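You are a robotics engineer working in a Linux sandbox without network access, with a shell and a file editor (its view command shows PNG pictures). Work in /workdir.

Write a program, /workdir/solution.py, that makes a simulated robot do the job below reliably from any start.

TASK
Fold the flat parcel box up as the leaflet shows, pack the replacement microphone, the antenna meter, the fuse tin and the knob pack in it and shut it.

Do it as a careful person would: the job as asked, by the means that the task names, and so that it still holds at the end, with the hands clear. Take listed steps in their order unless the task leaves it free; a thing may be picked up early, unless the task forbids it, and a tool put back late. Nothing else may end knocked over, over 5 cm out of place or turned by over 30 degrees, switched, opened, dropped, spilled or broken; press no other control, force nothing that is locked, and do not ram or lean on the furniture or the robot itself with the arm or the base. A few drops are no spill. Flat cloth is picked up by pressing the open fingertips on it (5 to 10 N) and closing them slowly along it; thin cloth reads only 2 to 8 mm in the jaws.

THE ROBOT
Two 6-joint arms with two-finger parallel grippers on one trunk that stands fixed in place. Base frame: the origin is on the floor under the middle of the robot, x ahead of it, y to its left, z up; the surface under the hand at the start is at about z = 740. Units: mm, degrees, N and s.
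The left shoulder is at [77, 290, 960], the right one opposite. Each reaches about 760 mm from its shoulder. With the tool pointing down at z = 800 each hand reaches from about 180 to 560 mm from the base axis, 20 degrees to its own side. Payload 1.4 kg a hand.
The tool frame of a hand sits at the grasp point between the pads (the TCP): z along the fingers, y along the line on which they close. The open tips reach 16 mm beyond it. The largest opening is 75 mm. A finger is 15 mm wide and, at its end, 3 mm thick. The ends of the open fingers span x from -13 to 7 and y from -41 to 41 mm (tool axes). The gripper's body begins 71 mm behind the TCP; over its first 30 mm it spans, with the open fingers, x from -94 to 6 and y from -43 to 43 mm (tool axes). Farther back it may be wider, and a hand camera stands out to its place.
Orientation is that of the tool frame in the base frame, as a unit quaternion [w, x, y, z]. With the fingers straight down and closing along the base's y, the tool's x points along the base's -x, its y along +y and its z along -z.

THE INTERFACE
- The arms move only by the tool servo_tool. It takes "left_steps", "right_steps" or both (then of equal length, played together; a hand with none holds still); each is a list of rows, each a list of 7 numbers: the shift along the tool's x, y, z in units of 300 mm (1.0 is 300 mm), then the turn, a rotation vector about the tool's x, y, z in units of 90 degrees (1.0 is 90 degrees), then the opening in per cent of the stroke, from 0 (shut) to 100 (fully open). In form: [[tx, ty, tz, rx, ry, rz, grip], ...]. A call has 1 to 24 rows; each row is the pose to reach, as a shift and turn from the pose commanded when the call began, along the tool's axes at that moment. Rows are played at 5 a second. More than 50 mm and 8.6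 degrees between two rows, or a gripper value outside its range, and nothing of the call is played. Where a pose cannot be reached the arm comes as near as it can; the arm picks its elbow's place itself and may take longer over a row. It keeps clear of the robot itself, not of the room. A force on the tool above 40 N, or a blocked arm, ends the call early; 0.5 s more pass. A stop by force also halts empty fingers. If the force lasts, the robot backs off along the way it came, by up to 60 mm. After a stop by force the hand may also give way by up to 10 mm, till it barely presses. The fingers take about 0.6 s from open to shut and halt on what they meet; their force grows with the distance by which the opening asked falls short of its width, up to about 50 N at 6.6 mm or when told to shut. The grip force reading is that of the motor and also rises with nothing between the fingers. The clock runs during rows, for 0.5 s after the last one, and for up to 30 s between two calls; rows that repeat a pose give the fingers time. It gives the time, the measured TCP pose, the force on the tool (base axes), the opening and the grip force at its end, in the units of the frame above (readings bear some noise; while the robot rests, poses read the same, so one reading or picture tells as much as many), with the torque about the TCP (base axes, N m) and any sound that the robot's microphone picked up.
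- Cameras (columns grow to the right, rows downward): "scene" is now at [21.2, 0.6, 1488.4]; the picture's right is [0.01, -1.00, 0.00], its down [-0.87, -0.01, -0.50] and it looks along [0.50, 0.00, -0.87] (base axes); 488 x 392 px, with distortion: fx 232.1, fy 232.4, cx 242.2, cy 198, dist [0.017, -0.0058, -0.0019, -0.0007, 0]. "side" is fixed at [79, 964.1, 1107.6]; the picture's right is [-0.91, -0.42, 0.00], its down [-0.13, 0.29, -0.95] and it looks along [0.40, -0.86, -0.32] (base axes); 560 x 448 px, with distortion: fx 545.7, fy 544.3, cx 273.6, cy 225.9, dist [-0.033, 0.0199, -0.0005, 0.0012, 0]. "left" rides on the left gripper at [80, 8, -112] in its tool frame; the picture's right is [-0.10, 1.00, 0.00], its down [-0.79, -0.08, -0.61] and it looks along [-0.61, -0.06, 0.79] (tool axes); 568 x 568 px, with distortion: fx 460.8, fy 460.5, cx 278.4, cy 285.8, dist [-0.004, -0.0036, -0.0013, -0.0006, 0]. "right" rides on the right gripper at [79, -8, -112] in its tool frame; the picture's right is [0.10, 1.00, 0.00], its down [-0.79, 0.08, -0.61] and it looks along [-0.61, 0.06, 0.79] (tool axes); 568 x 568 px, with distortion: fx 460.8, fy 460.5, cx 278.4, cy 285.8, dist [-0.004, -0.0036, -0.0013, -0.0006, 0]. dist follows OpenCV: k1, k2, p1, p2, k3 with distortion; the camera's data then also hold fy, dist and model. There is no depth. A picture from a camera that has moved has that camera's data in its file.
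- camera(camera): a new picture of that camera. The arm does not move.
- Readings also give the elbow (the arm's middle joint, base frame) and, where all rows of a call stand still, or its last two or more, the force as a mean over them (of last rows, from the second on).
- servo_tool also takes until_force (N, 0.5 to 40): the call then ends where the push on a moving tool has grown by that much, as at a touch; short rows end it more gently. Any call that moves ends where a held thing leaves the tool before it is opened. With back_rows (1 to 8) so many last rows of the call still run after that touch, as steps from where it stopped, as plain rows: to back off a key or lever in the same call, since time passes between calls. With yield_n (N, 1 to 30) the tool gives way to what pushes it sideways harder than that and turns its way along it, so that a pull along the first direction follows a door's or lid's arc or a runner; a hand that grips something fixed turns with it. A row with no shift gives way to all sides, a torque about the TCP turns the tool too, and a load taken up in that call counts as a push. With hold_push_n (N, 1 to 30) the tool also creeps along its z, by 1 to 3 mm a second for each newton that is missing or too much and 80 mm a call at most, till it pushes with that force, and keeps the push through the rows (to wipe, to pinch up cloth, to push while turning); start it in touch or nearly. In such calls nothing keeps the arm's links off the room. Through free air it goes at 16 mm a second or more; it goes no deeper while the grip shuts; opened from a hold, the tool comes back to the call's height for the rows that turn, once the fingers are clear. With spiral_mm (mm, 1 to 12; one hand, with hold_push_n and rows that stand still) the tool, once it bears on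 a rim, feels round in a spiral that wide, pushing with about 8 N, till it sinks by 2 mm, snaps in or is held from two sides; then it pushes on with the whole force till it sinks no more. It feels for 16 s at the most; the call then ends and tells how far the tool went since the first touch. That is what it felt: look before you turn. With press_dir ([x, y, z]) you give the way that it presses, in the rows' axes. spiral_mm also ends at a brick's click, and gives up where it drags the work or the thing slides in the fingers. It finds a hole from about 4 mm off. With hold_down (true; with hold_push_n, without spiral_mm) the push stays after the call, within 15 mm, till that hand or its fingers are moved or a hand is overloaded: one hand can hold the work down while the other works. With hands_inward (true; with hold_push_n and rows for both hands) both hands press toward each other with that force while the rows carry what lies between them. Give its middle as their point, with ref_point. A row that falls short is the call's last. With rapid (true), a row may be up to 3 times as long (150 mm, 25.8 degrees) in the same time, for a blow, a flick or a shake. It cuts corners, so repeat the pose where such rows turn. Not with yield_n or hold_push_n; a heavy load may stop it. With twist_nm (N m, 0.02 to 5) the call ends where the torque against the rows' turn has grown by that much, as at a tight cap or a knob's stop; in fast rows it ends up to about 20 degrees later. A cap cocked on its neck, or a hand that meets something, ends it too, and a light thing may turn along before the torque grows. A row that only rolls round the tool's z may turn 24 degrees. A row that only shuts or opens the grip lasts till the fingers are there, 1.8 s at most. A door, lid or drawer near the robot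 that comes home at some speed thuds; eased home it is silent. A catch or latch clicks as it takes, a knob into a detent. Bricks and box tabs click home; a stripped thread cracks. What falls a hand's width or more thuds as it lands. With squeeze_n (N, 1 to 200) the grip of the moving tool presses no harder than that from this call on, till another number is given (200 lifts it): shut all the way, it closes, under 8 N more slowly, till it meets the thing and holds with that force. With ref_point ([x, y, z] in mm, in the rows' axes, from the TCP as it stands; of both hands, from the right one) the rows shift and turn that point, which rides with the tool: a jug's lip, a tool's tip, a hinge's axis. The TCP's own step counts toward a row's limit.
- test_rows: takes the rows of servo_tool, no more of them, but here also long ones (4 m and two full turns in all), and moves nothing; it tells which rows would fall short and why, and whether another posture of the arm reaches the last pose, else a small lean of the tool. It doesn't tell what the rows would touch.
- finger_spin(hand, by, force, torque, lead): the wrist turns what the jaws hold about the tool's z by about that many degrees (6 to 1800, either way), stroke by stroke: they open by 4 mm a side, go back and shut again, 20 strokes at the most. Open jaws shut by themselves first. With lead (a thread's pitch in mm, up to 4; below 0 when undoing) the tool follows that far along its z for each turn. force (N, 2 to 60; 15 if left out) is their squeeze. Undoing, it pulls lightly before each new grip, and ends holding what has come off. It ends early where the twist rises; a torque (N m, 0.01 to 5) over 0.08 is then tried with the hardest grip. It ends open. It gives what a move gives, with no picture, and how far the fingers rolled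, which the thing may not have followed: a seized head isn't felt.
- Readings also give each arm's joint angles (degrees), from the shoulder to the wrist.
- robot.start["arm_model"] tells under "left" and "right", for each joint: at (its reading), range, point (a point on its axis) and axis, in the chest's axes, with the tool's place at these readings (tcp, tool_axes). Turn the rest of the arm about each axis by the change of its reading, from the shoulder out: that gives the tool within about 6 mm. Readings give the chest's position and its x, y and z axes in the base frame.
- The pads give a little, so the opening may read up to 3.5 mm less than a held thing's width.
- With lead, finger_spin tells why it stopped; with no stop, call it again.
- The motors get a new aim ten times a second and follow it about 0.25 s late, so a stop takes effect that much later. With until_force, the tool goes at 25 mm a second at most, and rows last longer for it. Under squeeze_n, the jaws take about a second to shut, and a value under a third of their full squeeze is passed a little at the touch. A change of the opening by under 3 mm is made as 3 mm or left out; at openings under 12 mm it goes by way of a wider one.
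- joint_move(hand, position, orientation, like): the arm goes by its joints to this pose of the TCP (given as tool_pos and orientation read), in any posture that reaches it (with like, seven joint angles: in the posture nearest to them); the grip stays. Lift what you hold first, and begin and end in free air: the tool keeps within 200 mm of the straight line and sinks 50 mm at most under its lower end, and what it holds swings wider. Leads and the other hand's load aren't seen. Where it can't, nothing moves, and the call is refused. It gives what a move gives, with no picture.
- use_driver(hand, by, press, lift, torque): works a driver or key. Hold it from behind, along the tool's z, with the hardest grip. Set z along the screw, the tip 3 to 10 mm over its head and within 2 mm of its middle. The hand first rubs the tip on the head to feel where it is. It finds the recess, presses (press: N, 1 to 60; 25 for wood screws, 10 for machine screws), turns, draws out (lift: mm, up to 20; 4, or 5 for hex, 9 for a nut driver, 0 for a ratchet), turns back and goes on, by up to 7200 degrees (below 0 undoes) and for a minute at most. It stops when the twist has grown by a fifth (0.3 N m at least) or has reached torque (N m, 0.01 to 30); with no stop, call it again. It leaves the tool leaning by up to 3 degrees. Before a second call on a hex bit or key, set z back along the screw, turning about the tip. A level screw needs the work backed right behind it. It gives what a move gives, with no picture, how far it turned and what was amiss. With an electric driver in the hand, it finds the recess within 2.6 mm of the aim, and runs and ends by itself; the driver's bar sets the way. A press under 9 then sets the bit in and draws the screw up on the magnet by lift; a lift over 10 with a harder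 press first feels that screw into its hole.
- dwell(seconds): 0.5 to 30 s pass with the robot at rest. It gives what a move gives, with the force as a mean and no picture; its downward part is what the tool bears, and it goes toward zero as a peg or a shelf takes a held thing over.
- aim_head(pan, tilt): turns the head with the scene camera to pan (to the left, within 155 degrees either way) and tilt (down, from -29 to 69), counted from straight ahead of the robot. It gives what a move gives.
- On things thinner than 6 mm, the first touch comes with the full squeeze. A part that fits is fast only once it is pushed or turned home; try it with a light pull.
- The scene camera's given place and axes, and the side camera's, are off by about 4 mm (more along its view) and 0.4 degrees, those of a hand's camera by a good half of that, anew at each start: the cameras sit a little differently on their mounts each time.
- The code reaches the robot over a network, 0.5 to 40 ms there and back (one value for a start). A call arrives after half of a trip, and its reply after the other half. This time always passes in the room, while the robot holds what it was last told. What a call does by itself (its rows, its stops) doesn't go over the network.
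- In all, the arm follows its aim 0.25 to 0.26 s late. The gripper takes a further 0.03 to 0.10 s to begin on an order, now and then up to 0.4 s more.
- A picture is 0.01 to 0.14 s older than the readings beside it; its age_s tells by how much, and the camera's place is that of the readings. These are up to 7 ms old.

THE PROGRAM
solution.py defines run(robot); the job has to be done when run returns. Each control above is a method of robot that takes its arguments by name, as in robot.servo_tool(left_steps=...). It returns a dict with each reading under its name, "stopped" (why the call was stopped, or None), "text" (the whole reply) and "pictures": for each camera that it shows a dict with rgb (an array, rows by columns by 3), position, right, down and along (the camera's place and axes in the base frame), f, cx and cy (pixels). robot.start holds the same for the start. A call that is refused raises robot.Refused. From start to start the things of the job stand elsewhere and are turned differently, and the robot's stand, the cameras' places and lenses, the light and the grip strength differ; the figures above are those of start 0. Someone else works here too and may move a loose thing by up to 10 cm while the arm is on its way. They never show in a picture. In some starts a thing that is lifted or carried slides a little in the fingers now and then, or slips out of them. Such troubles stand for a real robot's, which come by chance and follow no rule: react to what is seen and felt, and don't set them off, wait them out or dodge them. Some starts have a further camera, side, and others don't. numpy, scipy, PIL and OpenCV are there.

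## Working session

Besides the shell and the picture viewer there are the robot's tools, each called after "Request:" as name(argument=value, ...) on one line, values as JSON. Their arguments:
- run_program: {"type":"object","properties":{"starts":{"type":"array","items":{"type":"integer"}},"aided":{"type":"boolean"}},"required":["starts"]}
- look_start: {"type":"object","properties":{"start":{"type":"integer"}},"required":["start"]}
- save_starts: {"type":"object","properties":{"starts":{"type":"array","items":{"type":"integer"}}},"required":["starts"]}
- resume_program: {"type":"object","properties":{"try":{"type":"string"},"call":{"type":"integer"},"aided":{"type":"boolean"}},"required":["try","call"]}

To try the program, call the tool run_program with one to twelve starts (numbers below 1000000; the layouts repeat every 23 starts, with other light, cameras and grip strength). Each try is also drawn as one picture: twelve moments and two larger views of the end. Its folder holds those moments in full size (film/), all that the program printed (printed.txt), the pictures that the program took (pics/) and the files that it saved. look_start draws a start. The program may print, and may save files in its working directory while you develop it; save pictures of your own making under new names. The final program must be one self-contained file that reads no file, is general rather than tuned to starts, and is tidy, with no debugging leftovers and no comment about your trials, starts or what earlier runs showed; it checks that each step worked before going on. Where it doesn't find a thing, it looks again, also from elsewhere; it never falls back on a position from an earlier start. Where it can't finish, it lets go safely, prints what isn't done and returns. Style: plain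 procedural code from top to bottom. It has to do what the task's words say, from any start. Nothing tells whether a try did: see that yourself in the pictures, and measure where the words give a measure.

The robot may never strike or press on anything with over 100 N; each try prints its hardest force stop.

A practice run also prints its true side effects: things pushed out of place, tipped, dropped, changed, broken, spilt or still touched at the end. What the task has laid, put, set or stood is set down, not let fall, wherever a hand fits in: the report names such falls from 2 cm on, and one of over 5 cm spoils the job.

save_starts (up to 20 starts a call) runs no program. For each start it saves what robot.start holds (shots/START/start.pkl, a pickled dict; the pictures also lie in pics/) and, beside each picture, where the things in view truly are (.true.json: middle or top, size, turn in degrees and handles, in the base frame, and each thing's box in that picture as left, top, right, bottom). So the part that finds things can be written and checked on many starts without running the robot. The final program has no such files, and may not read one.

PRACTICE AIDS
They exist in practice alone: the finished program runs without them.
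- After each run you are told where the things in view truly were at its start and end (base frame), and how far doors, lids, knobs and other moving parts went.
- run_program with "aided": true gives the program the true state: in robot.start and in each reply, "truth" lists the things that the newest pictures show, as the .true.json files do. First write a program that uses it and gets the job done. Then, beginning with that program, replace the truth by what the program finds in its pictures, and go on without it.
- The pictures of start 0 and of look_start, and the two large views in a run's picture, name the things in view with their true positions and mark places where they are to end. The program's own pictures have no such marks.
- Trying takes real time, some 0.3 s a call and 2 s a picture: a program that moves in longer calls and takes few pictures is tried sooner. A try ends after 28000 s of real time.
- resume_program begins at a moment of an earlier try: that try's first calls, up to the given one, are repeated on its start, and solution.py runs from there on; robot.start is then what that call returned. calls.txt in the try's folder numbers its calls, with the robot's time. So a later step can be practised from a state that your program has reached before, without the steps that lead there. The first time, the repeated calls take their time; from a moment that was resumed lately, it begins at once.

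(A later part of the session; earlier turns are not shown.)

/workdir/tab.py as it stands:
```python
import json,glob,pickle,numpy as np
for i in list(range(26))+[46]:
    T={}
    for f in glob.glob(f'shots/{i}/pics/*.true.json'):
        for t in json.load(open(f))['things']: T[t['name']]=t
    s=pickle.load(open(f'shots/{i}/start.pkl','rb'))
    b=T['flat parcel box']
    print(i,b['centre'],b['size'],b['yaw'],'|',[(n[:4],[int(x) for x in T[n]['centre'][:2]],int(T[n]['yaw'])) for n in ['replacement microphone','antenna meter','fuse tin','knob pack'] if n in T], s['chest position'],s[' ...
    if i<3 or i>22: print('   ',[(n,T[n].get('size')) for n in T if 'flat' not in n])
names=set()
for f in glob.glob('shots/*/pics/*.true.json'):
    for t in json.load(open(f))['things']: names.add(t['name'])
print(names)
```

```bash
cd /workdir && ls -la . dev runs | head -120 && cat dev/base.py && cat dev/mot.py
```

```text
.:
total 92
drwxr-xr-x  8 agent agent  4096 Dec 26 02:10 .
drwxr-xr-x 22 root  root   4096 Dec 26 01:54 ..
-rw-r--r--  1 agent agent   667 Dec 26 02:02 arm.py
-rw-r--r--  1 agent agent   844 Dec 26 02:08 cal1.py
-rw-r--r--  1 agent agent  4605 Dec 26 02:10 cal2.py
-rw-r--r--  1 agent agent  2035 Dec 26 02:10 cal3.py
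drwxr-xr-x  2 agent agent  4096 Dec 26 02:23 dev
-rw-r--r--  1 agent agent  8257 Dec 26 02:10 fit7.pkl
-rw-r--r--  1 agent agent   796 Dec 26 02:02 geo.py
-rw-r--r--  1 agent agent   525 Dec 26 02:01 mont.py
drwxr-xr-x  2 agent agent  4096 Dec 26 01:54 pics
drwxr-xr-x 14 agent agent  4096 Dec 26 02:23 runs
drwxr-xr-x 29 agent agent  4096 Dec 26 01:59 shots
-rw-r--r--  1 agent agent 12670 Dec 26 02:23 solution.py
drwxr-xr-x  3 agent agent  4096 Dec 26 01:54 start0
-rw-r--r--  1 agent agent   734 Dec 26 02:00 tab.py
drwxr-xr-x  2 agent agent  4096 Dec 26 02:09 v

dev:
total 68
drwxr-xr-x 2 agent agent 4096 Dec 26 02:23 .
drwxr-xr-x 8 agent agent 4096 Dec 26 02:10 ..
-rw-r--r-- 1 agent agent 6384 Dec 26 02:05 base.py
-rw-r--r-- 1 agent agent  736 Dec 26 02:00 e1.py
-rw-r--r-- 1 agent agent 1284 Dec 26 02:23 e10.py
-rw-r--r-- 1 agent agent 1534 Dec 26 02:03 e2.py
-rw-r--r-- 1 agent agent 1279 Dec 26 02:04 e3.py
-rw-r--r-- 1 agent agent  942 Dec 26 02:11 e4.py
-rw-r--r-- 1 agent agent  952 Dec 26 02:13 e5.py
-rw-r--r-- 1 agent agent  910 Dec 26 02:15 e6.py
-rw-r--r-- 1 agent agent 1523 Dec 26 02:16 e7.py
-rw-r--r-- 1 agent agent  662 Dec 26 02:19 e8.py
-rw-r--r-- 1 agent agent 1059 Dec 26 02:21 e9.py
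-rw-r--r-- 1 agent agent 5002 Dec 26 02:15 mot.py
-rw-r--r-- 1 agent agent  833 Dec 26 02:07 vis.py

runs:
total 56
drwxr-xr-x 14 agent agent 4096 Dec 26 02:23 .
drwxr-xr-x  8 agent agent 4096 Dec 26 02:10 ..
drwxr-xr-x  4 agent agent 4096 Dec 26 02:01 003_start1
drwxr-xr-x  4 agent agent 4096 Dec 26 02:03 004_start1
drwxr-xr-x  4 agent agent 4096 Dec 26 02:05 005_start7
drwxr-xr-x  4 agent agent 4096 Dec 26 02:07 006_start7
drwxr-xr-x  4 agent agent 4096 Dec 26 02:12 007_start7
drwxr-xr-x  4 agent agent 4096 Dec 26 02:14 008_start12
drwxr-xr-x  4 agent agent 4096 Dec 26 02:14 008_start7
drwxr-xr-x  4 agent agent 4096 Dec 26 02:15 009_start7
drwxr-xr-x  4 agent agent 4096 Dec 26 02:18 010_start7
drwxr-xr-x  4 agent agent 4096 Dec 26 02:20 011_start7
drwxr-xr-x  4 agent agent 4096 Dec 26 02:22 012_start7
drwxr-xr-x  4 agent agent 4096 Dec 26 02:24 013_start7
import numpy as np, cv2, json, pickle, time
from scipy.spatial.transform import Rotation as Rot
np.set_printoptions(precision=1, suppress=True, linewidth=170)
def q2R(q):
    return Rot.from_quat([q[1], q[2], q[3], q[0]]).as_matrix()
def R2q(R):
    x, y, z, w = Rot.from_matrix(R).as_quat()
    return [float(w), float(x), float(y), float(z)]
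def rot(axis, deg):
    a = np.asarray(axis, float)
    return Rot.from_rotvec(a / np.linalg.norm(a) * np.radians(deg)).as_matrix()
def unit(v):
    v = np.asarray(v, float); return v / np.linalg.norm(v)
X, Y, Z = np.eye(3)
DOWN = np.diag([-1., 1., -1.])
SIDE = dict(left=1, right=-1)
LIM = np.array([[-148, 173], [-88, 118], [2, 175], [-88, 88], [2, 178], [-118, 118]], float)
def fk(h, q, full=False):
    s = SIDE[h]
    R = rot(Z, -s * q[0]); p1 = np.array([60., 300 * s, 960]); p2 = p1 + R @ [20, 0, 0]
    ax = [-s * Z, R[:, 1], R[:, 1], R[:, 1]]
    R = R @ rot(Y, q[1]); p3 = p2 + R @ [0, 0, 264]
    R = R @ rot(Y, q[2] - 90); p4 = p3 + R @ [245, 0, 60]
    R = R @ rot(Y, q[3] - 90); p5 = p4 + R @ [0, 0, -74]
    ax.append(s * R[:, 0])
    R = R @ rot(X, s * (q[4] - 90))
    ax.append(s * R[:, 2])
    R = R @ rot(Z, s * q[5])
    p = p5 + R @ [-44, 0, -166.3]
    if full: return p, R @ DOWN, np.array([p1, p2, p3, p4, p5, p5]), np.array(ax)
    return p, R @ DOWN
def ik(h, p, R):
    s = SIDE[h]
    W = np.asarray(p, float) - 44 * R[:, 0] - 166.3 * R[:, 2] - [60, 300 * s, 960]
    az = np.arctan2(W[1], W[0]); R1 = rot(Z, np.degrees(az)); M = R1.T @ R @ DOWN
    d = M[:, 2]
    a5 = np.arcsin(np.clip(-d[1], -1, 1)); pit = np.arctan2(d[0], d[2])
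    M6 = (rot(Y, np.degrees(pit)) @ rot(X, np.degrees(a5))).T @ M
    q6 = s * np.degrees(np.arctan2(M6[1, 0], M6[0, 0]))
    r = np.hypot(W[0], W[1]) - 20 + 74 * np.sin(pit); z = W[2] + 74 * np.cos(pit)
    L = np.hypot(r, z); b = np.hypot(245, 60)
    c = (L * L - 264 ** 2 - b * b) / (2 * 264 * b)
    e = np.arccos(np.clip(c, -1, 1))
    q2 = np.degrees(np.arctan2(r, z) - np.arctan2(b * np.sin(e), 264 + b * np.cos(e)))
    q3 = np.degrees(e + np.arctan2(60, 245))
    q4 = np.degrees(pit) + 180 - q2 - q3
    q = np.array([-s * np.degrees(az), q2, q3, q4, 90 + s * np.degrees(a5), q6])
    m = min((q - LIM[:, 0]).min(), (LIM[:, 1] - q).min(), (264 + b - L) - 3)
    return q, m
S = {}
def init(robot):
    S['robot'] = robot
    S['last'] = robot.start
    for h in ('left', 'right'):
        S[h] = dict(p=np.array(robot.start[h + '_tool_pos'], float), R=q2R(robot.start[h + '_orientation']), g=robot.start[h + '_opening'] / .75)
        S[h]['p'], S[h]['R'] = meas(h)
        S[h]['g'] = min(100., S[h]['g'])
def joints(h, r=None):
    q = (r or S['last'])[h + '_joint angles']; return np.array(q[:2] + q[3:], float)
def meas(h):
    r = S['last']
    return np.array(r[h + '_tool_pos'], float), q2R(r[h + '_orientation'])
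def path(h, pts, step=40., astep=8., hold=0, **kw):
    """pts: list of (p,R,g)"""
    c = S[h]; seq = []; p0, R0, g0 = c['p'], c['R'], c['g']
    for p, R, g in pts:
        p = p0 if p is None else np.array(p, float); R = R0 if R is None else R; g = g0 if g is None else g
        rv = Rot.from_matrix(R0.T @ R).as_rotvec()
        n = max(1, int(np.ceil(max(np.linalg.norm(p - p0) / step, np.degrees(np.linalg.norm(rv)) / astep))))
        for i in range(1, n + 1):
            seq.append((p0 + (p - p0) * i / n, R0 @ Rot.from_rotvec(rv * i / n).as_matrix(), g0 + (g - g0) * i / n if n > 3 else g))
        p0, R0, g0 = p, R, g
    seq += [seq[-1]] * hold
    bad = [(i, ik(h, p, R)) for i, (p, R, g) in enumerate(seq) if ik(h, p, R)[1] < 0]
    if bad: print('UNREACHABLE', h, len(bad), 'of', len(seq), bad[-1])
    while seq:
        part = seq[:24]
        while np.degrees(Rot.from_matrix(c['R'].T @ part[-1][1]).magnitude()) > 150 and len(part) > 1: part = part[:-1]
        seq = seq[len(part):]
        rows = [[*map(float, c['R'].T @ (p - c['p']) / 300), *map(float, np.degrees(Rot.from_matrix(c['R'].T @ R).as_rotvec()) / 90), float(g)] for p, R, g in part]
        r = S['robot'].servo_tool(**{h + '_steps': rows}, **kw)
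        S['last'] = r
        c['p'], c['R'], c['g'] = part[-1]
        short = [k for k in r if 'reach' in k or 'short' in k]
        if r['stopped'] or short:
            print('STOP', h, r['stopped'], [(k, r[k]) for k in short]); c['p'], c['R'] = meas(h)
            if r['stopped']: return r
    return r
def go(h, p=None, R=None, g=None, **kw):
    return path(h, [(p, R, g)], **kw)
def jgo(h, p, R):
    r = S['robot'].joint_move(hand=h, position=[float(x) for x in p], orientation=R2q(R))
    S['last'] = r; S[h]['p'] = np.array(p, float); S[h]['R'] = R
    return r
def frame(z, xhint):
    z = unit(z); x = unit(np.asarray(xhint, float) - z * np.dot(xhint, z)); return np.array([x, np.cross(z, x), z]).T
def cam(c):
    r = S['robot'].camera(camera=c); S['last'] = {**S['last'], **r}
    for t in r.get('truth', []): S.setdefault('T', {})[t['name'].replace('flat parcel box', 'box')] = t
    return r['pictures'][c]
def rep(h, tag=''):
    p, R = meas(h); r = S['last']
    print(f"[{r['t']:.1f}] {tag} {h} p", p, 'err', p - S[h]['p'], 'rerr', np.degrees(Rot.from_matrix(R @ S[h]['R'].T).as_rotvec()), 'F', r[h + '_wrist_force'], 'op', r[h + '_opening'], 'q', joints(h), r.get('sound', ''))
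def angles():
    T = {t['name'].replace('flat parcel box', '').strip() or 'box': t for t in S['last'].get('truth', [])}
    print('   ', {k: t['now'] for k, t in T.items() if 'now' in t}, [(t['centre'], t['yaw'], t['tilt']) for k, t in T.items() if k == 'box'])
def look(h, campos, target, up):
    s = SIDE[h]
    al = unit([-0.61, -0.06 * s, 0.79]); dn = np.array([-0.79, -0.08 * s, -0.61]); dn = unit(dn - al * (dn @ al))
    C = np.array([np.cross(dn, al), dn, al]).T
    a = unit(np.array(target) - np.array(campos)); d = -np.array(up, float); d = unit(d - a * (d @ a))
    R = np.array([np.cross(d, a), d, a]).T @ C.T
    return np.array(campos) - R @ [80, 8 * s, -112], R
LOG = []
def snap(c, tag=''):
    pic = cam(c); r = S['last']
    LOG.append(dict(tag=tag, cam=c, pic=pic, r={k: v for k, v in r.items() if k != 'pictures'}, cmd={h: dict(S[h]) for h in SIDE}))
    return pic
def dump():
    pickle.dump(LOG, open('log.pkl', 'wb'))
def boxframe(start):
    for t in start['truth']:
        if t['name'] == 'flat parcel box':
            return np.array(t['centre'][:2] + [740.]), rot(Z, t['yaw'])
CAL = {h: dict(off=np.zeros(6), base=np.zeros(3)) for h in SIDE}
PLAY = np.array([.42, 1.5, 1.0, .9, .85, .85]); BIAS = np.array([0, -.1, .25, -.1, 0, 0]) * [1, 1, -1, -1, 1, 1]
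TIP = np.array([-3., 0, 16])
def true_pose(h):
    p, R = meas(h); q = ik(h, p, R)[0]
    p, R = fk(h, q + CAL[h]['off']); return p + CAL[h]['base'], R
def true_ik(h, p, R):
    q, m = ik(h, p - CAL[h]['base'], R); return q - CAL[h]['off']
def setup():
    for h in SIDE:
        S[h]['want'] = true_pose(h); S[h]['s'] = np.zeros(6); S[h]['q'] = ik(h, *meas(h))[0]; S[h]['trim'] = np.zeros(6)
def plan(h, pts, step, astep, ff=True):
    c = S[h]; seq = []; (p0, R0), g0 = c['want'], c['g']; q0, s = c['q'], c['s']
    for p, R, g in pts:
        p = p0 if p is None else np.array(p, float); R = R0 if R is None else R; g = g0 if g is None else g
        rv = Rot.from_matrix(R0.T @ R).as_rotvec()
        n = max(1, int(np.ceil(max(np.linalg.norm(p - p0) / step, np.degrees(np.linalg.norm(rv)) / astep))))
        for i in range(1, n + 1):
            pi, Ri = p0 + (p - p0) * i / n, R0 @ Rot.from_rotvec(rv * i / n).as_matrix()
            q = true_ik(h, pi, Ri)
            s = np.clip(s + (q - q0) / 0.15, -1, 1) if ff else s * 0; q0 = q
            qc = np.clip(q + PLAY * s + BIAS + c['trim'], LIM[:, 0] + .7, LIM[:, 1] - .7)
            if np.abs(qc - q).max() > 3.5 or ik(h, pi - CAL[h]['base'], Ri)[1] < -5: print('LIMIT', h, q)
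            seq.append((*fk(h, qc), g0 + (g - g0) * i / n))
        p0, R0, g0 = p, R, g
    c['want'] = p0, R0; c['q'] = q0; c['s'] = s
    return seq
def play(seqs, **kw):
    n = max(len(s) for s in seqs.values())
    seqs = {h: s + [s[-1]] * (n - len(s)) for h, s in seqs.items()}
    out = {h: [] for h in seqs}; prev = {h: (S[h]['p'], S[h]['R'], S[h]['g']) for h in seqs}
    for i in range(n):
        k = max(int(np.ceil(max(np.linalg.norm(seqs[h][i][0] - prev[h][0]) / 48, np.degrees(Rot.from_matrix(prev[h][1].T @ seqs[h][i][1]).magnitude()) / 8.3, 1e-6))) for h in seqs)
        for h in seqs:
            (p0, R0, g0), (p, R, g) = prev[h], seqs[h][i]; rv = Rot.from_matrix(R0.T @ R).as_rotvec()
            out[h] += [(p0 + (p - p0) * j / k, R0 @ Rot.from_rotvec(rv * j / k).as_matrix(), g) for j in range(1, k + 1)]
            prev[h] = seqs[h][i]
    while any(out.values()):
        args = {}
        for h in out:
            c = S[h]; part = out[h][:20]; out[h] = out[h][20:]
            args[h + '_steps'] = [[*map(float, c['R'].T @ (p - c['p']) / 300), *map(float, np.degrees(Rot.from_matrix(c['R'].T @ R).as_rotvec()) / 90), float(np.clip(g, 0, 100))] for p, R, g in part]
            c['p'], c['R'], c['g'] = part[-1]
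        r = S['robot'].servo_tool(**args, **kw); S['last'] = r
        extra = [(k, v) for k, v in r.items() if not any(w in k for w in ('tool_pos', 'orientation', 'force', 'moment', 'opening', 'joint', 'elbow', 'chest', 'head', 'truth', 'pictures', 'text', 'stopped')) and k != 't']
        if extra or r['stopped']: print('NOTE', r['stopped'], extra)
        if r['stopped'] or any('reach' in k for k, v in extra):
            for h in out:
                S[h]['p'], S[h]['R'] = meas(h); S[h]['want'] = true_pose(h); S[h]['q'] = ik(h, *meas(h))[0]; S[h]['s'] = np.zeros(6)
            return r
    return r
def mv(h, pts, step=35., astep=7., hold=0, ff=True, **kw):
    seq = plan(h, pts, step, astep, ff)
    return play({h: seq + [seq[-1]] * hold}, **kw)
def tipgo(h, t, R, g=None, tip=TIP, **kw):
    return mv(h, [(np.array(t, float) - R @ tip, R, g)], **kw)
def swing(h, p, R, g=None):
    q0 = S[h]['q']; q = true_ik(h, np.array(p, float), R); k = max(1, int(np.ceil(np.abs(q - q0).max() / 10)))
    pts = []
    for i in range(k):
        a, b = fk(h, q0 + (q - q0) * (i + 1) / k + CAL[h]['off']); pts.append((a + CAL[h]['base'], b, g))
    return mv(h, pts)
def st(h, tag='', tip=TIP):
    p, R = true_pose(h); w, Rw = S[h]['want']; r = S['last']; c, B = S['box']
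    print(f"[{r['t']:.0f}] {tag} {h[0]} tip", B.T @ (p + R @ tip - c), 'err', B.T @ (p + R @ tip - w - Rw @ tip), 'r', B.T @ np.degrees(Rot.from_matrix(R @ Rw.T).as_rotvec()), 'F', B.T @ r[h + '_wrist_force'], 'op', r[h + '_opening'], r[h + '_gripper_force'], ang())
def ang():
    T = {t['name'].replace('flat parcel box', '').strip() or 'box': t for t in S['last'].get('truth', [])}
    s = ' '.join(''.join(w[0] for w in k.split()).upper() + '=%d' % t['now'] for k, t in sorted(T.items()) if abs(t.get('now', 0)) > .5)
    if 'box' in T:
        c, B = S['box']; t = T['box']; s += ' box %s %d %d' % (np.round(B.T @ (np.array(t['centre']) - c - Z)).astype(int).tolist(), t['yaw'], t['tilt'])
    return s
def W(u, v, z):
    c, B = S['box']; return c + B @ [u, v, z]
def D(u, v, z):
    return S['box'][1] @ np.array([u, v, z], float)
def cal7():
    CAL['left'] = dict(off=np.array([-0.34, -0.39, 0.5, -3.77, -0.11, 3.98]), base=np.array([-14.74, .27, -.58]))
    CAL['right'] = dict(off=np.array([0.63, 0.21, 0.35, 1.92, 2.06, 0.13]), base=np.array([9.6, -.28, .1]))
```

```bash
cd /workdir && cat dev/e9.py; cat dev/vis.py; cat cal2.py; cat cal3.py; python tab.py
```

```text
def run(robot):
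    init(robot); cal7(); setup(); S['box'] = boxframe(robot.start)
    snap('side')
    h = 'left'
    def Rw(roll): return rot(D(0, 1, 0), roll) @ frame(-Z, D(0, 1, 0))
    R = Rw(-1.5)
    inner = lambda op: np.array([-3, op / 2 + 1.5, 16])
    op = lambda: S['last']['left_opening']
    swing(h, W(-125, 30, 70), R, 100)
    Rr = frame([.2, .3, -.9], [-1, -1, 0])
    swing('right', W(40, -190, 80), Rr, 0)
    tipgo('right', W(40, -190, 15), Rr); tipgo('right', W(40, -190, -12), Rr, step=8); st('right')
    for z in (25, 8, 3, -4, -12):
        tipgo(h, W(-85, 30, z), R, tip=inner(75), step=8)
    st(h, z, inner(75))
    for roll in (-1.5, 1, 5, 10, 15, 20, 25, 30, 35, 40, 45):
        tipgo(h, W(-85, 30, -12 - roll * .3), Rw(roll), 0, tip=inner(69), astep=2, hold=1, squeeze_n=9); st(h, roll, inner(op()))
    snap('left'); snap('side')
    mv(h, [(None, None, 100)], hold=4); st(h, 'open')
    tipgo(h, W(-85, 30, 80), Rw(45), 100, tip=inner(69)); st(h, 'up')
    robot.dwell(seconds=5); mv(h, [(None, None, 100)]); st(h, 'later')
def project(pic, P):
    P = np.asarray(P, float) - pic['position']
    x = P @ pic['right']; y = P @ pic['down']; z = P @ pic['along']
    x = x / z; y = y / z; k1, k2, p1, p2, k3 = pic['dist']
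    r2 = x * x + y * y; f = 1 + r2 * (k1 + r2 * (k2 + r2 * k3))
    xd = x * f + 2 * p1 * x * y + p2 * (r2 + 2 * x * x); yd = y * f + p1 * (r2 + 2 * y * y) + 2 * p2 * x * y
    return np.stack([pic['f'] * xd + pic['cx'], pic['fy'] * yd + pic['cy']], -1)
def ortho(pic, c, B, u0=-200, u1=200, v0=-250, v1=400, res=0.5, z=3):
    U, V = np.meshgrid(np.arange(u0, u1, res), np.arange(v0, v1, res), indexing='ij')
    P = np.stack([U, V, np.full_like(U, z)], -1) @ B.T + c
    m = project(pic, P).astype(np.float32)
    m[(P - pic['position']) @ pic['along'] < 20] = -1
    return cv2.remap(pic['rgb'], m[..., 0], m[..., 1], cv2.INTER_CUBIC)
exec(open('dev/base.py').read()); exec(open('dev/vis.py').read())
from PIL import Image
from scipy.optimize import least_squares
from scipy.ndimage import map_coordinates, gaussian_filter, gaussian_filter1d
import sys
half=[(0,-204.7),(37,-204.7),(38,-207.7),(68,-207.7),(69,-204.7),(91,-204.7),(93.7,-140.2),(97,-140.2),(97,-135.3),(145.5,-135.3),(155.5,-115),(155.5,-75.8),(157.6,-75.8),(157.6,75.8),(155.5,75.8),(155.5,115),(145.5,135.3),(97,135.3),(97,140.2),(91.5,140.2),(91.5,146.5),(102,148),(114,156),(128,174),(145,204),(145,260),(91.5,281),(91.5,288.3),(88,288.3),(77,341),(0,341)]
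OUT=np.array(half+[(-u,v) for u,v in half[::-1]],float)
def samples(poly,step=4,closed=True):
    P=[];N=[]
    for a,b in zip(poly[:-1],poly[1:]):
        l=np.linalg.norm(b-a)
        if l<8: continue
        t=(b-a)/l
        for s in np.arange(3,l-2.9,step): P.append(a+t*s);N.append([t[1],-t[0]])
    return np.array(P),np.array(N)
P,N=samples(OUT)
lines=[[(-96,v),(96,v)] for v in (-79,79,140.2)]+[[(-90,288.3),(90,288.3)],[(-90,-143.5),(90,-143.5)]]
for s in (-1,1): lines+=[[(s*96.5,-76),(s*96.5,76)],[(s*91.5,150),(s*91.5,280)],[(s*100,75.8),(s*154,75.8)],[(s*100,-75.8),(s*154,-75.8)],[(s*98,78),(s*98,134)],[(s*98,-78),(s*98,-134)],[(s*36,-71.4),(s*70,-71.4)]]
CP=[];CN=[]
for l in lines:
    p,n=samples(np.array(l,float),6);CP.append(p);CN.append(n)
CP=np.vstack(CP);CN=np.vstack(CN)
def moved(pic,x):
    R=Rot.from_rotvec(np.radians(x[3:])).as_matrix(); q=dict(pic)
    piv=pic['position']+pic['along']*140
    q['position']=piv+R@(pic['position']-piv)+x[:3]
    for k in ('right','down','along'): q[k]=R@pic[k]
    return q
def fit(pic,c,B,x0=None,ranges=(45,30,20,12,8,5,4,4)):
    rgb=gaussian_filter(pic['rgb'].astype(float),(0.8,0.8,0))
    card=(rgb[...,0]-rgb[...,2])/(rgb.sum(-1)/3+15); lum=np.log(rgb.mean(-1)+5)
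    dark=cv2.dilate(cv2.morphologyEx((rgb.max(-1)<52).astype(np.uint8),cv2.MORPH_OPEN,np.ones((7,7))),np.ones((9,9)))
    x=np.zeros(6) if x0 is None else x0
    for rg in ranges:
        q=moved(pic,x); obs=[]
        for kind,(p,n) in enumerate(((P,N),(CP,CN))):
            if kind and rg>12: continue
            W=np.c_[p,np.full(len(p),2.8)]@B.T+c; Wn=np.c_[n,np.zeros(len(n))]@B.T; Wt=np.cross(Z,Wn)
            a=project(q,W); t=project(q,W+Wt)-a; t/=np.linalg.norm(t,axis=1)[:,None]; nn=np.c_[t[:,1],-t[:,0]]; nn*=np.sign(((project(q,W+Wn)-a)*nn).sum(1))[:,None]
            d=(W-q['position']); cs=d@q['along']/np.linalg.norm(d,axis=1)
            ok=(a>6).all(1)&(a<np.array(lum.shape[::-1])-7).all(1)&(cs>0.55)
            s=np.arange(-rg-6,rg+6.1,.5)
            G=a[:,None,None]+nn[:,None,None]*s[None,:,None,None]+t[:,None,None]*np.arange(-3,3.1,1.5)[None,None,:,None]
            g=lambda im:map_coordinates(im,[G[...,1],G[...,0]],order=1,mode='nearest').mean(-1)
            if kind==0:
                e=-gaussian_filter1d(g(card*np.exp(lum*.5)/10),2.,axis=1,order=1); th=0.012
            else:
                e=gaussian_filter1d(g(lum),5,axis=1,order=2); th=0.0003
            e[g(dark.astype(float))>0]=0; e[:,:12]=0;e[:,-12:]=0
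            e2=e*np.exp(-(s/rg)**2*.5)
            k=e2.argmax(1); ok&=(e[np.arange(len(k)),k]>th)&(k>12)&(k<len(s)-13)
            obs.append((W[ok],(a+nn*s[k][:,None])[ok],nn[ok],np.full(ok.sum(),1. if kind==0 else .6)))
        W,A,NN,w=[np.concatenate(z) for z in zip(*obs)]
        f=lambda y:np.r_[((project(moved(pic,y),W)-A)*NN).sum(1)*w,y[:3]/6,y[3:]/4]
        r=least_squares(f,x,loss='cauchy',f_scale=max(.7,rg/6)); x=r.x
    res=f(x)[:-6]; cov=np.linalg.inv(r.jac.T@r.jac)
    return x,len(res),np.median(np.abs(res)),np.sqrt(np.diag(cov))
if __name__=='__main__':
    L=pickle.load(open('runs/006_start7/log.pkl','rb'))
    c=np.array([440,136,740.]);B=rot(Z,7)
    acc=[];out=[]
    for l in L:
        x,n,m,sd=fit(l['pic'],c,B); print(l['cam'],x,n,round(m,2),sd); out.append((x,n,m,sd))
        if 0 and l['cam']!='scene':
            o=ortho(moved(l['pic'],x),c,B,-170,170,-220,350,res=1/3,z=2.8).astype(np.float32)
            bad=cv2.dilate(cv2.morphologyEx((o.max(-1)<52).astype(np.uint8),cv2.MORPH_OPEN,np.ones((19,19))),np.ones((21,21)))>0
            o[bad]=np.nan; acc.append(o.astype(np.float16))
    pickle.dump(out,open('fit7.pkl','wb'))
    exit()
    M=np.concatenate([np.nanmedian(np.array([a[i:i+60] for a in acc],np.float32),0) for i in range(0,1020,60)])
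    im=cv2.cvtColor(np.nan_to_num(M*1.4).clip(0,255).astype(np.uint8),cv2.COLOR_RGB2BGR)
    cv2.imwrite('v/mosaic.png',im)
    for u,v in OUT: cv2.circle(im,(int((v+220)*3),int((u+170)*3)),2,(0,0,255),-1)
    cv2.imwrite('v/a.png',im)
exec(open('cal2.py').read().split("if __name__")[0])
np.set_printoptions(precision=2)
L=pickle.load(open('runs/006_start7/log.pkl','rb')); F=pickle.load(open('fit7.pkl','rb'))
def grav(h,q):
    p,R,P,A=fk(h,q,True)
    ms=[(1.2,(P[1]+P[2])/2,1),(1.0,(P[2]+P[3])/2,2),(.45,(P[3]+P[4])/2,3),(.4,P[4],4),(.7,P[4]+R[:,2]*75,5)]
    return np.array([sum(np.cross(c-P[j],[0,0,-9.81*m])@A[j] for m,c,k in ms if k>=j)/1000 for j in range(6)])
for h in SIDE:
    D=[(l,f) for l,f in zip(L,F) if l['cam']==h and f[2]<.6 and np.abs(f[0]).max()<15]
    data=[]
    for l,f in D:
        q=joints(h,l['r']);p,R=fk(h,q);pic=l['pic'];C=np.array([pic['right'],pic['down'],pic['along']]).T
        t=moved(pic,f[0]);Ct=np.array([t['right'],t['down'],t['along']]).T
        qc=ik(h,l['cmd'][h]['p'],l['cmd'][h]['R'])[0]
        data.append((q,R.T@(pic['position']-p),R.T@C,t['position']+t['along']*140,Ct,f[3],grav(h,q),np.clip((qc-q)/[.3,1.2,1,1,.8,.8],-1,1)))
    print(h,'cam in tool',data[0][1],data[0][2].ravel(),'grav',np.mean([d[6] for d in data],0),np.std([d[6] for d in data],0))
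    def res(x,mask,raw=False):
        x=x*mask;o=[]
        for q,cp,cR,tp,tR,sd,g,sg in data:
            p,R=fk(h,q+x[:6]+x[12:18]*g+x[18:24]*sg+x[27:33]*np.tanh(g*5))
            Rm=Rot.from_rotvec(np.radians(x[9:12])).as_matrix()
            C=R@Rm@cR;pp=p+R@(cp+x[6:9])+C[:,2]*140+x[24:27]
            e=np.r_[pp-tp,np.degrees(Rot.from_matrix(C@tR.T).as_rotvec())]
            o.append(e if raw else e/(sd+[.3,.3,.3,.05,.05,.05]))
        if raw: return np.array(o)
        return np.r_[np.concatenate(o),x/np.r_[[3]*6,[2]*3,[.3]*3,[1]*6,[1]*6,[1]*3,[1]*6]]
    for name,idx in dict(off=range(12),grav=[*range(18),24,25,26],back=[*range(12),*range(18,27)],both=range(27),all=range(33)).items():
        m=np.zeros(33);m[list(idx)]=1
        r=least_squares(res,np.zeros(33),args=(m,),loss='soft_l1');x=r.x*m
        print(name,round(r.cost),'rms',res(r.x,m,True).std(0),'\n   off',x[:6],'cam',x[6:12],'grav',x[12:18],'back',x[18:24],'base',x[24:27],x[27:])
0 [438.0, 183.0, 741.0] [193.0, 158.0, 3.0] 30.0 | [('repl', [305, -108], 149), ('ante', [409, -63], -72), ('fuse', [589, -46], -28), ('knob', [613, -221], -177)] [0.1, 0.0, 960.0] [0.5, 60.0]
    [('replacement microphone', [48.0, 78.0, 24.0]), ('antenna meter', [44.0, 86.0, 22.0]), ('fuse tin', [38.0, 58.0, 18.0]), ('knob pack', [40.0, 66.0, 20.0])]
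1 [451.0, 212.0, 741.0] [193.0, 158.0, 3.0] 4.0 | [('repl', [436, -262], 78), ('ante', [297, -62], -165), ('fuse', [442, -186], -76), ('knob', [541, -87], 36)] [-0.2, 0.0, 959.9] [6.9, 62.3]
    [('replacement microphone', [48.0, 78.0, 24.0]), ('antenna meter', [44.0, 86.0, 22.0]), ('fuse tin', [38.0, 58.0, 18.0]), ('knob pack', [40.0, 66.0, 20.0])]
2 [496.0, 167.0, 741.0] [193.0, 158.0, 3.0] 7.0 | [('repl', [370, -126], 67), ('ante', [444, -260], -22), ('fuse', [599, -144], 44), ('knob', [346, -238], 154)] [0.1, 0.1, 959.8] [-5.1, 58.7]
    [('replacement microphone', [48.0, 78.0, 24.0]), ('antenna meter', [44.0, 86.0, 22.0]), ('fuse tin', [38.0, 58.0, 18.0]), ('knob pack', [40.0, 66.0, 20.0])]
3 [463.0, 265.0, 741.0] [193.0, 158.0, 3.0] 30.0 | [('repl', [578, -190], -159), ('ante', [294, 49], -95), ('fuse', [435, -74], -24), ('knob', [554, -66], -92)] [-0.1, -0.0, 960.1] [19.2, 68.8]
4 [407.0, 180.0, 741.0] [193.0, 158.0, 3.0] -13.0 | [('repl', [300, -181], -126), ('ante', [312, -282], 77), ('fuse', [409, -209], 101), ('knob', [512, -138], 149)] [-0.2, -0.1, 960.1] [1.5, 64.0]
5 [450.0, 123.0, 741.0] [193.0, 158.0, 3.0] 3.0 | [('repl', [465, -310], 28), ('ante', [358, -221], 165), ('fuse', [505, -173], -74), ('knob', [313, -108], 176)] [-0.1, -0.1, 960.0] [5.8, 68.8]
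6 [345.0, 142.0, 741.0] [193.0, 158.0, 3.0] 35.0 | [('repl', [289, -78], -84), ('ante', [350, -187], 59), ('fuse', [517, -87], 25), ('knob', [634, -25], -70)] [-0.0, -0.1, 959.9] [-1.2, 61.8]
7 [440.0, 136.0, 741.0] [193.0, 158.0, 3.0] 7.0 | [('repl', [419, -250], -96), ('ante', [541, -155], 112), ('fuse', [448, -146], 87), ('knob', [325, -83], -172)] [0.1, 0.1, 959.9] [-5.2, 60.5]
8 [482.0, 272.0, 741.0] [193.0, 158.0, 3.0] 7.0 | [('repl', [595, -14], 81), ('ante', [357, -163], 149), ('fuse', [638, -144], 132), ('knob', [505, -118], -72)] [0.1, 0.1, 960.0] [1.5, 67.1]
9 [395.0, 96.0, 741.0] [193.0, 158.0, 3.0] 1.0 | [('repl', [210, -207], -85), ('ante', [361, -182], -97), ('fuse', [390, -312], -36), ('knob', [468, -173], 159)] [0.1, -0.1, 960.0] [-11.5, 62.0]
10 [393.0, 198.0, 741.0] [193.0, 158.0, 3.0] 11.0 | [('repl', [582, -169], 170), ('ante', [353, -225], 90), ('fuse', [458, -130], 138), ('knob', [464, -236], 13)] [-0.1, 0.2, 960.0] [-1.8, 56.7]
11 [356.0, 226.0, 741.0] [193.0, 158.0, 3.0] 2.0 | [('repl', [261, -29], 133), ('ante', [286, -146], -143), ('fuse', [421, -62], 86), ('knob', [507, -37], -170)] [0.0, 0.2, 959.8] [11.8, 65.6]
12 [361.0, 144.0, 741.0] [193.0, 158.0, 3.0] 7.0 | [('repl', [268, -166], -169), ('ante', [364, -201], 177), ('fuse', [603, -184], 133), ('knob', [491, -189], 86)] [-0.1, -0.0, 959.9] [3.7, 62.7]
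13 [429.0, 348.0, 741.0] [193.0, 158.0, 3.0] 17.0 | [('repl', [309, 97], 22), ('ante', [335, -125], -153), ('fuse', [335, -30], 6), ('knob', [446, -101], 20)] [0.0, -0.0, 960.0] [2.9, 68.8]
14 [488.0, 291.0, 741.0] [193.0, 158.0, 3.0] 19.0 | [('repl', [410, -54], 62), ('ante', [684, -102], 68), ('fuse', [649, 29], -142), ('knob', [546, 7], -72)] [0.0, -0.1, 960.0] [23.2, 50.2]
15 [435.0, 202.0, 741.0] [193.0, 158.0, 3.0] 20.0 | [('repl', [411, -46], -102), ('ante', [361, -134], 118), ('fuse', [625, 15], -126), ('knob', [484, -162], -65)] [-0.0, 0.2, 960.0] [17.2, 68.8]
16 [411.0, 192.0, 741.0] [193.0, 158.0, 3.0] -37.0 | [('repl', [301, -159], -1), ('ante', [329, -287], -22), ('fuse', [493, -176], 46), ('knob', [393, -62], 59)] [-0.0, -0.0, 960.0] [0.2, 63.0]
17 [407.0, 230.0, 741.0] [193.0, 158.0, 3.0] -30.0 | [('repl', [465, -120], -152), ('ante', [296, -94], -171), ('fuse', [469, -14], 136), ('knob', [585, -35], 68)] [0.1, -0.0, 960.0] [3.6, 63.9]
18 [472.0, 345.0, 741.0] [193.0, 158.0, 3.0] -17.0 | [('repl', [359, 34], 15), ('ante', [470, -102], -54), ('fuse', [608, 115], 3), ('knob', [456, 4], -49)] [-0.2, 0.1, 960.0] [11.4, 56.8]
19 [337.0, 122.0, 741.0] [193.0, 158.0, 3.0] -5.0 | [('repl', [326, -179], 104), ('ante', [265, -308], -165), ('fuse', [443, -199], 58), ('knob', [375, -291], 132)] [0.0, 0.1, 960.0] [-3.8, 57.8]
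20 [494.0, 261.0, 741.0] [193.0, 158.0, 3.0] -17.0 | [('repl', [440, -13], 81), ('ante', [474, -101], -81), ('fuse', [622, 25], 106), ('knob', [598, -119], 22)] [0.1, 0.2, 960.0] [5.5, 60.2]
21 [363.0, 289.0, 741.0] [193.0, 158.0, 3.0] 24.0 | [('repl', [476, -76], -19), ('ante', [313, -100], -84), ('fuse', [411, 14], -178), ('knob', [494, -179], -142)] [0.1, -0.0, 959.8] [14.4, 60.2]
22 [443.0, 285.0, 741.0] [193.0, 158.0, 3.0] 8.0 | [('repl', [441, -45], 53), ('ante', [555, -88], 93), ('fuse', [555, 22], -171), ('knob', [627, 59], -15)] [-0.2, -0.1, 960.1] [10.4, 57.7]
23 [438.0, 182.0, 741.0] [193.0, 158.0, 3.0] 30.0 | [('repl', [305, -108], 149), ('ante', [409, -63], -72), ('fuse', [589, -47], -28), ('knob', [613, -221], -177)] [0.1, 0.0, 960.1] [8.8, 62.8]
    [('replacement microphone', [48.0, 78.0, 24.0]), ('antenna meter', [44.0, 86.0, 22.0]), ('fuse tin', [38.0, 58.0, 18.0]), ('knob pack', [40.0, 66.0, 20.0])]
24 [451.0, 212.0, 741.0] [193.0, 158.0, 3.0] 4.0 | [('repl', [436, -262], 78), ('ante', [297, -62], -165), ('fuse', [442, -186], -76), ('knob', [541, -87], 36)] [-0.1, -0.0, 960.0] [-5.4, 61.9]
    [('replacement microphone', [48.0, 78.0, 24.0]), ('antenna meter', [44.0, 86.0, 22.0]), ('fuse tin', [38.0, 58.0, 18.0]), ('knob pack', [40.0, 66.0, 20.0])]
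25 [496.0, 167.0, 741.0] [193.0, 158.0, 3.0] 7.0 | [('repl', [370, -126], 67), ('ante', [444, -260], -22), ('fuse', [599, -144], 44), ('knob', [346, -238], 154)] [0.1, 0.2, 959.9] [1.3, 59.8]
    [('replacement microphone', [48.0, 78.0, 24.0]), ('antenna meter', [44.0, 86.0, 22.0]), ('fuse tin', [38.0, 58.0, 18.0]), ('knob pack', [40.0, 66.0, 20.0])]
46 [438.0, 182.0, 741.0] [193.0, 158.0, 3.0] 30.0 | [('repl', [305, -108], 149), ('ante', [409, -63], -72), ('fuse', [589, -47], -28), ('knob', [613, -221], -177)] [0.0, -0.1, 959.9] [0.0, 60.1]
    [('replacement microphone', [48.0, 78.0, 24.0]), ('antenna meter', [44.0, 86.0, 22.0]), ('fuse tin', [38.0, 58.0, 18.0]), ('knob pack', [40.0, 66.0, 20.0])]
{'flat parcel box', 'flat parcel box front wall', 'flat parcel box left lid wing', 'flat parcel box back wall', 'flat parcel box right side', 'flat parcel box lid', 'knob pack', 'flat parcel box inner wall', 'flat parcel box wall top', 'flat parcel box left back ear', 'fuse tin', 'replacement microphone', 'flat parcel box left side', 'flat parcel box right lid wing', 'flat parcel box right back ear', 'flat parcel box right front ear', 'antenna meter', 'flat parcel box inside', 'flat parcel box left front ear'}
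```

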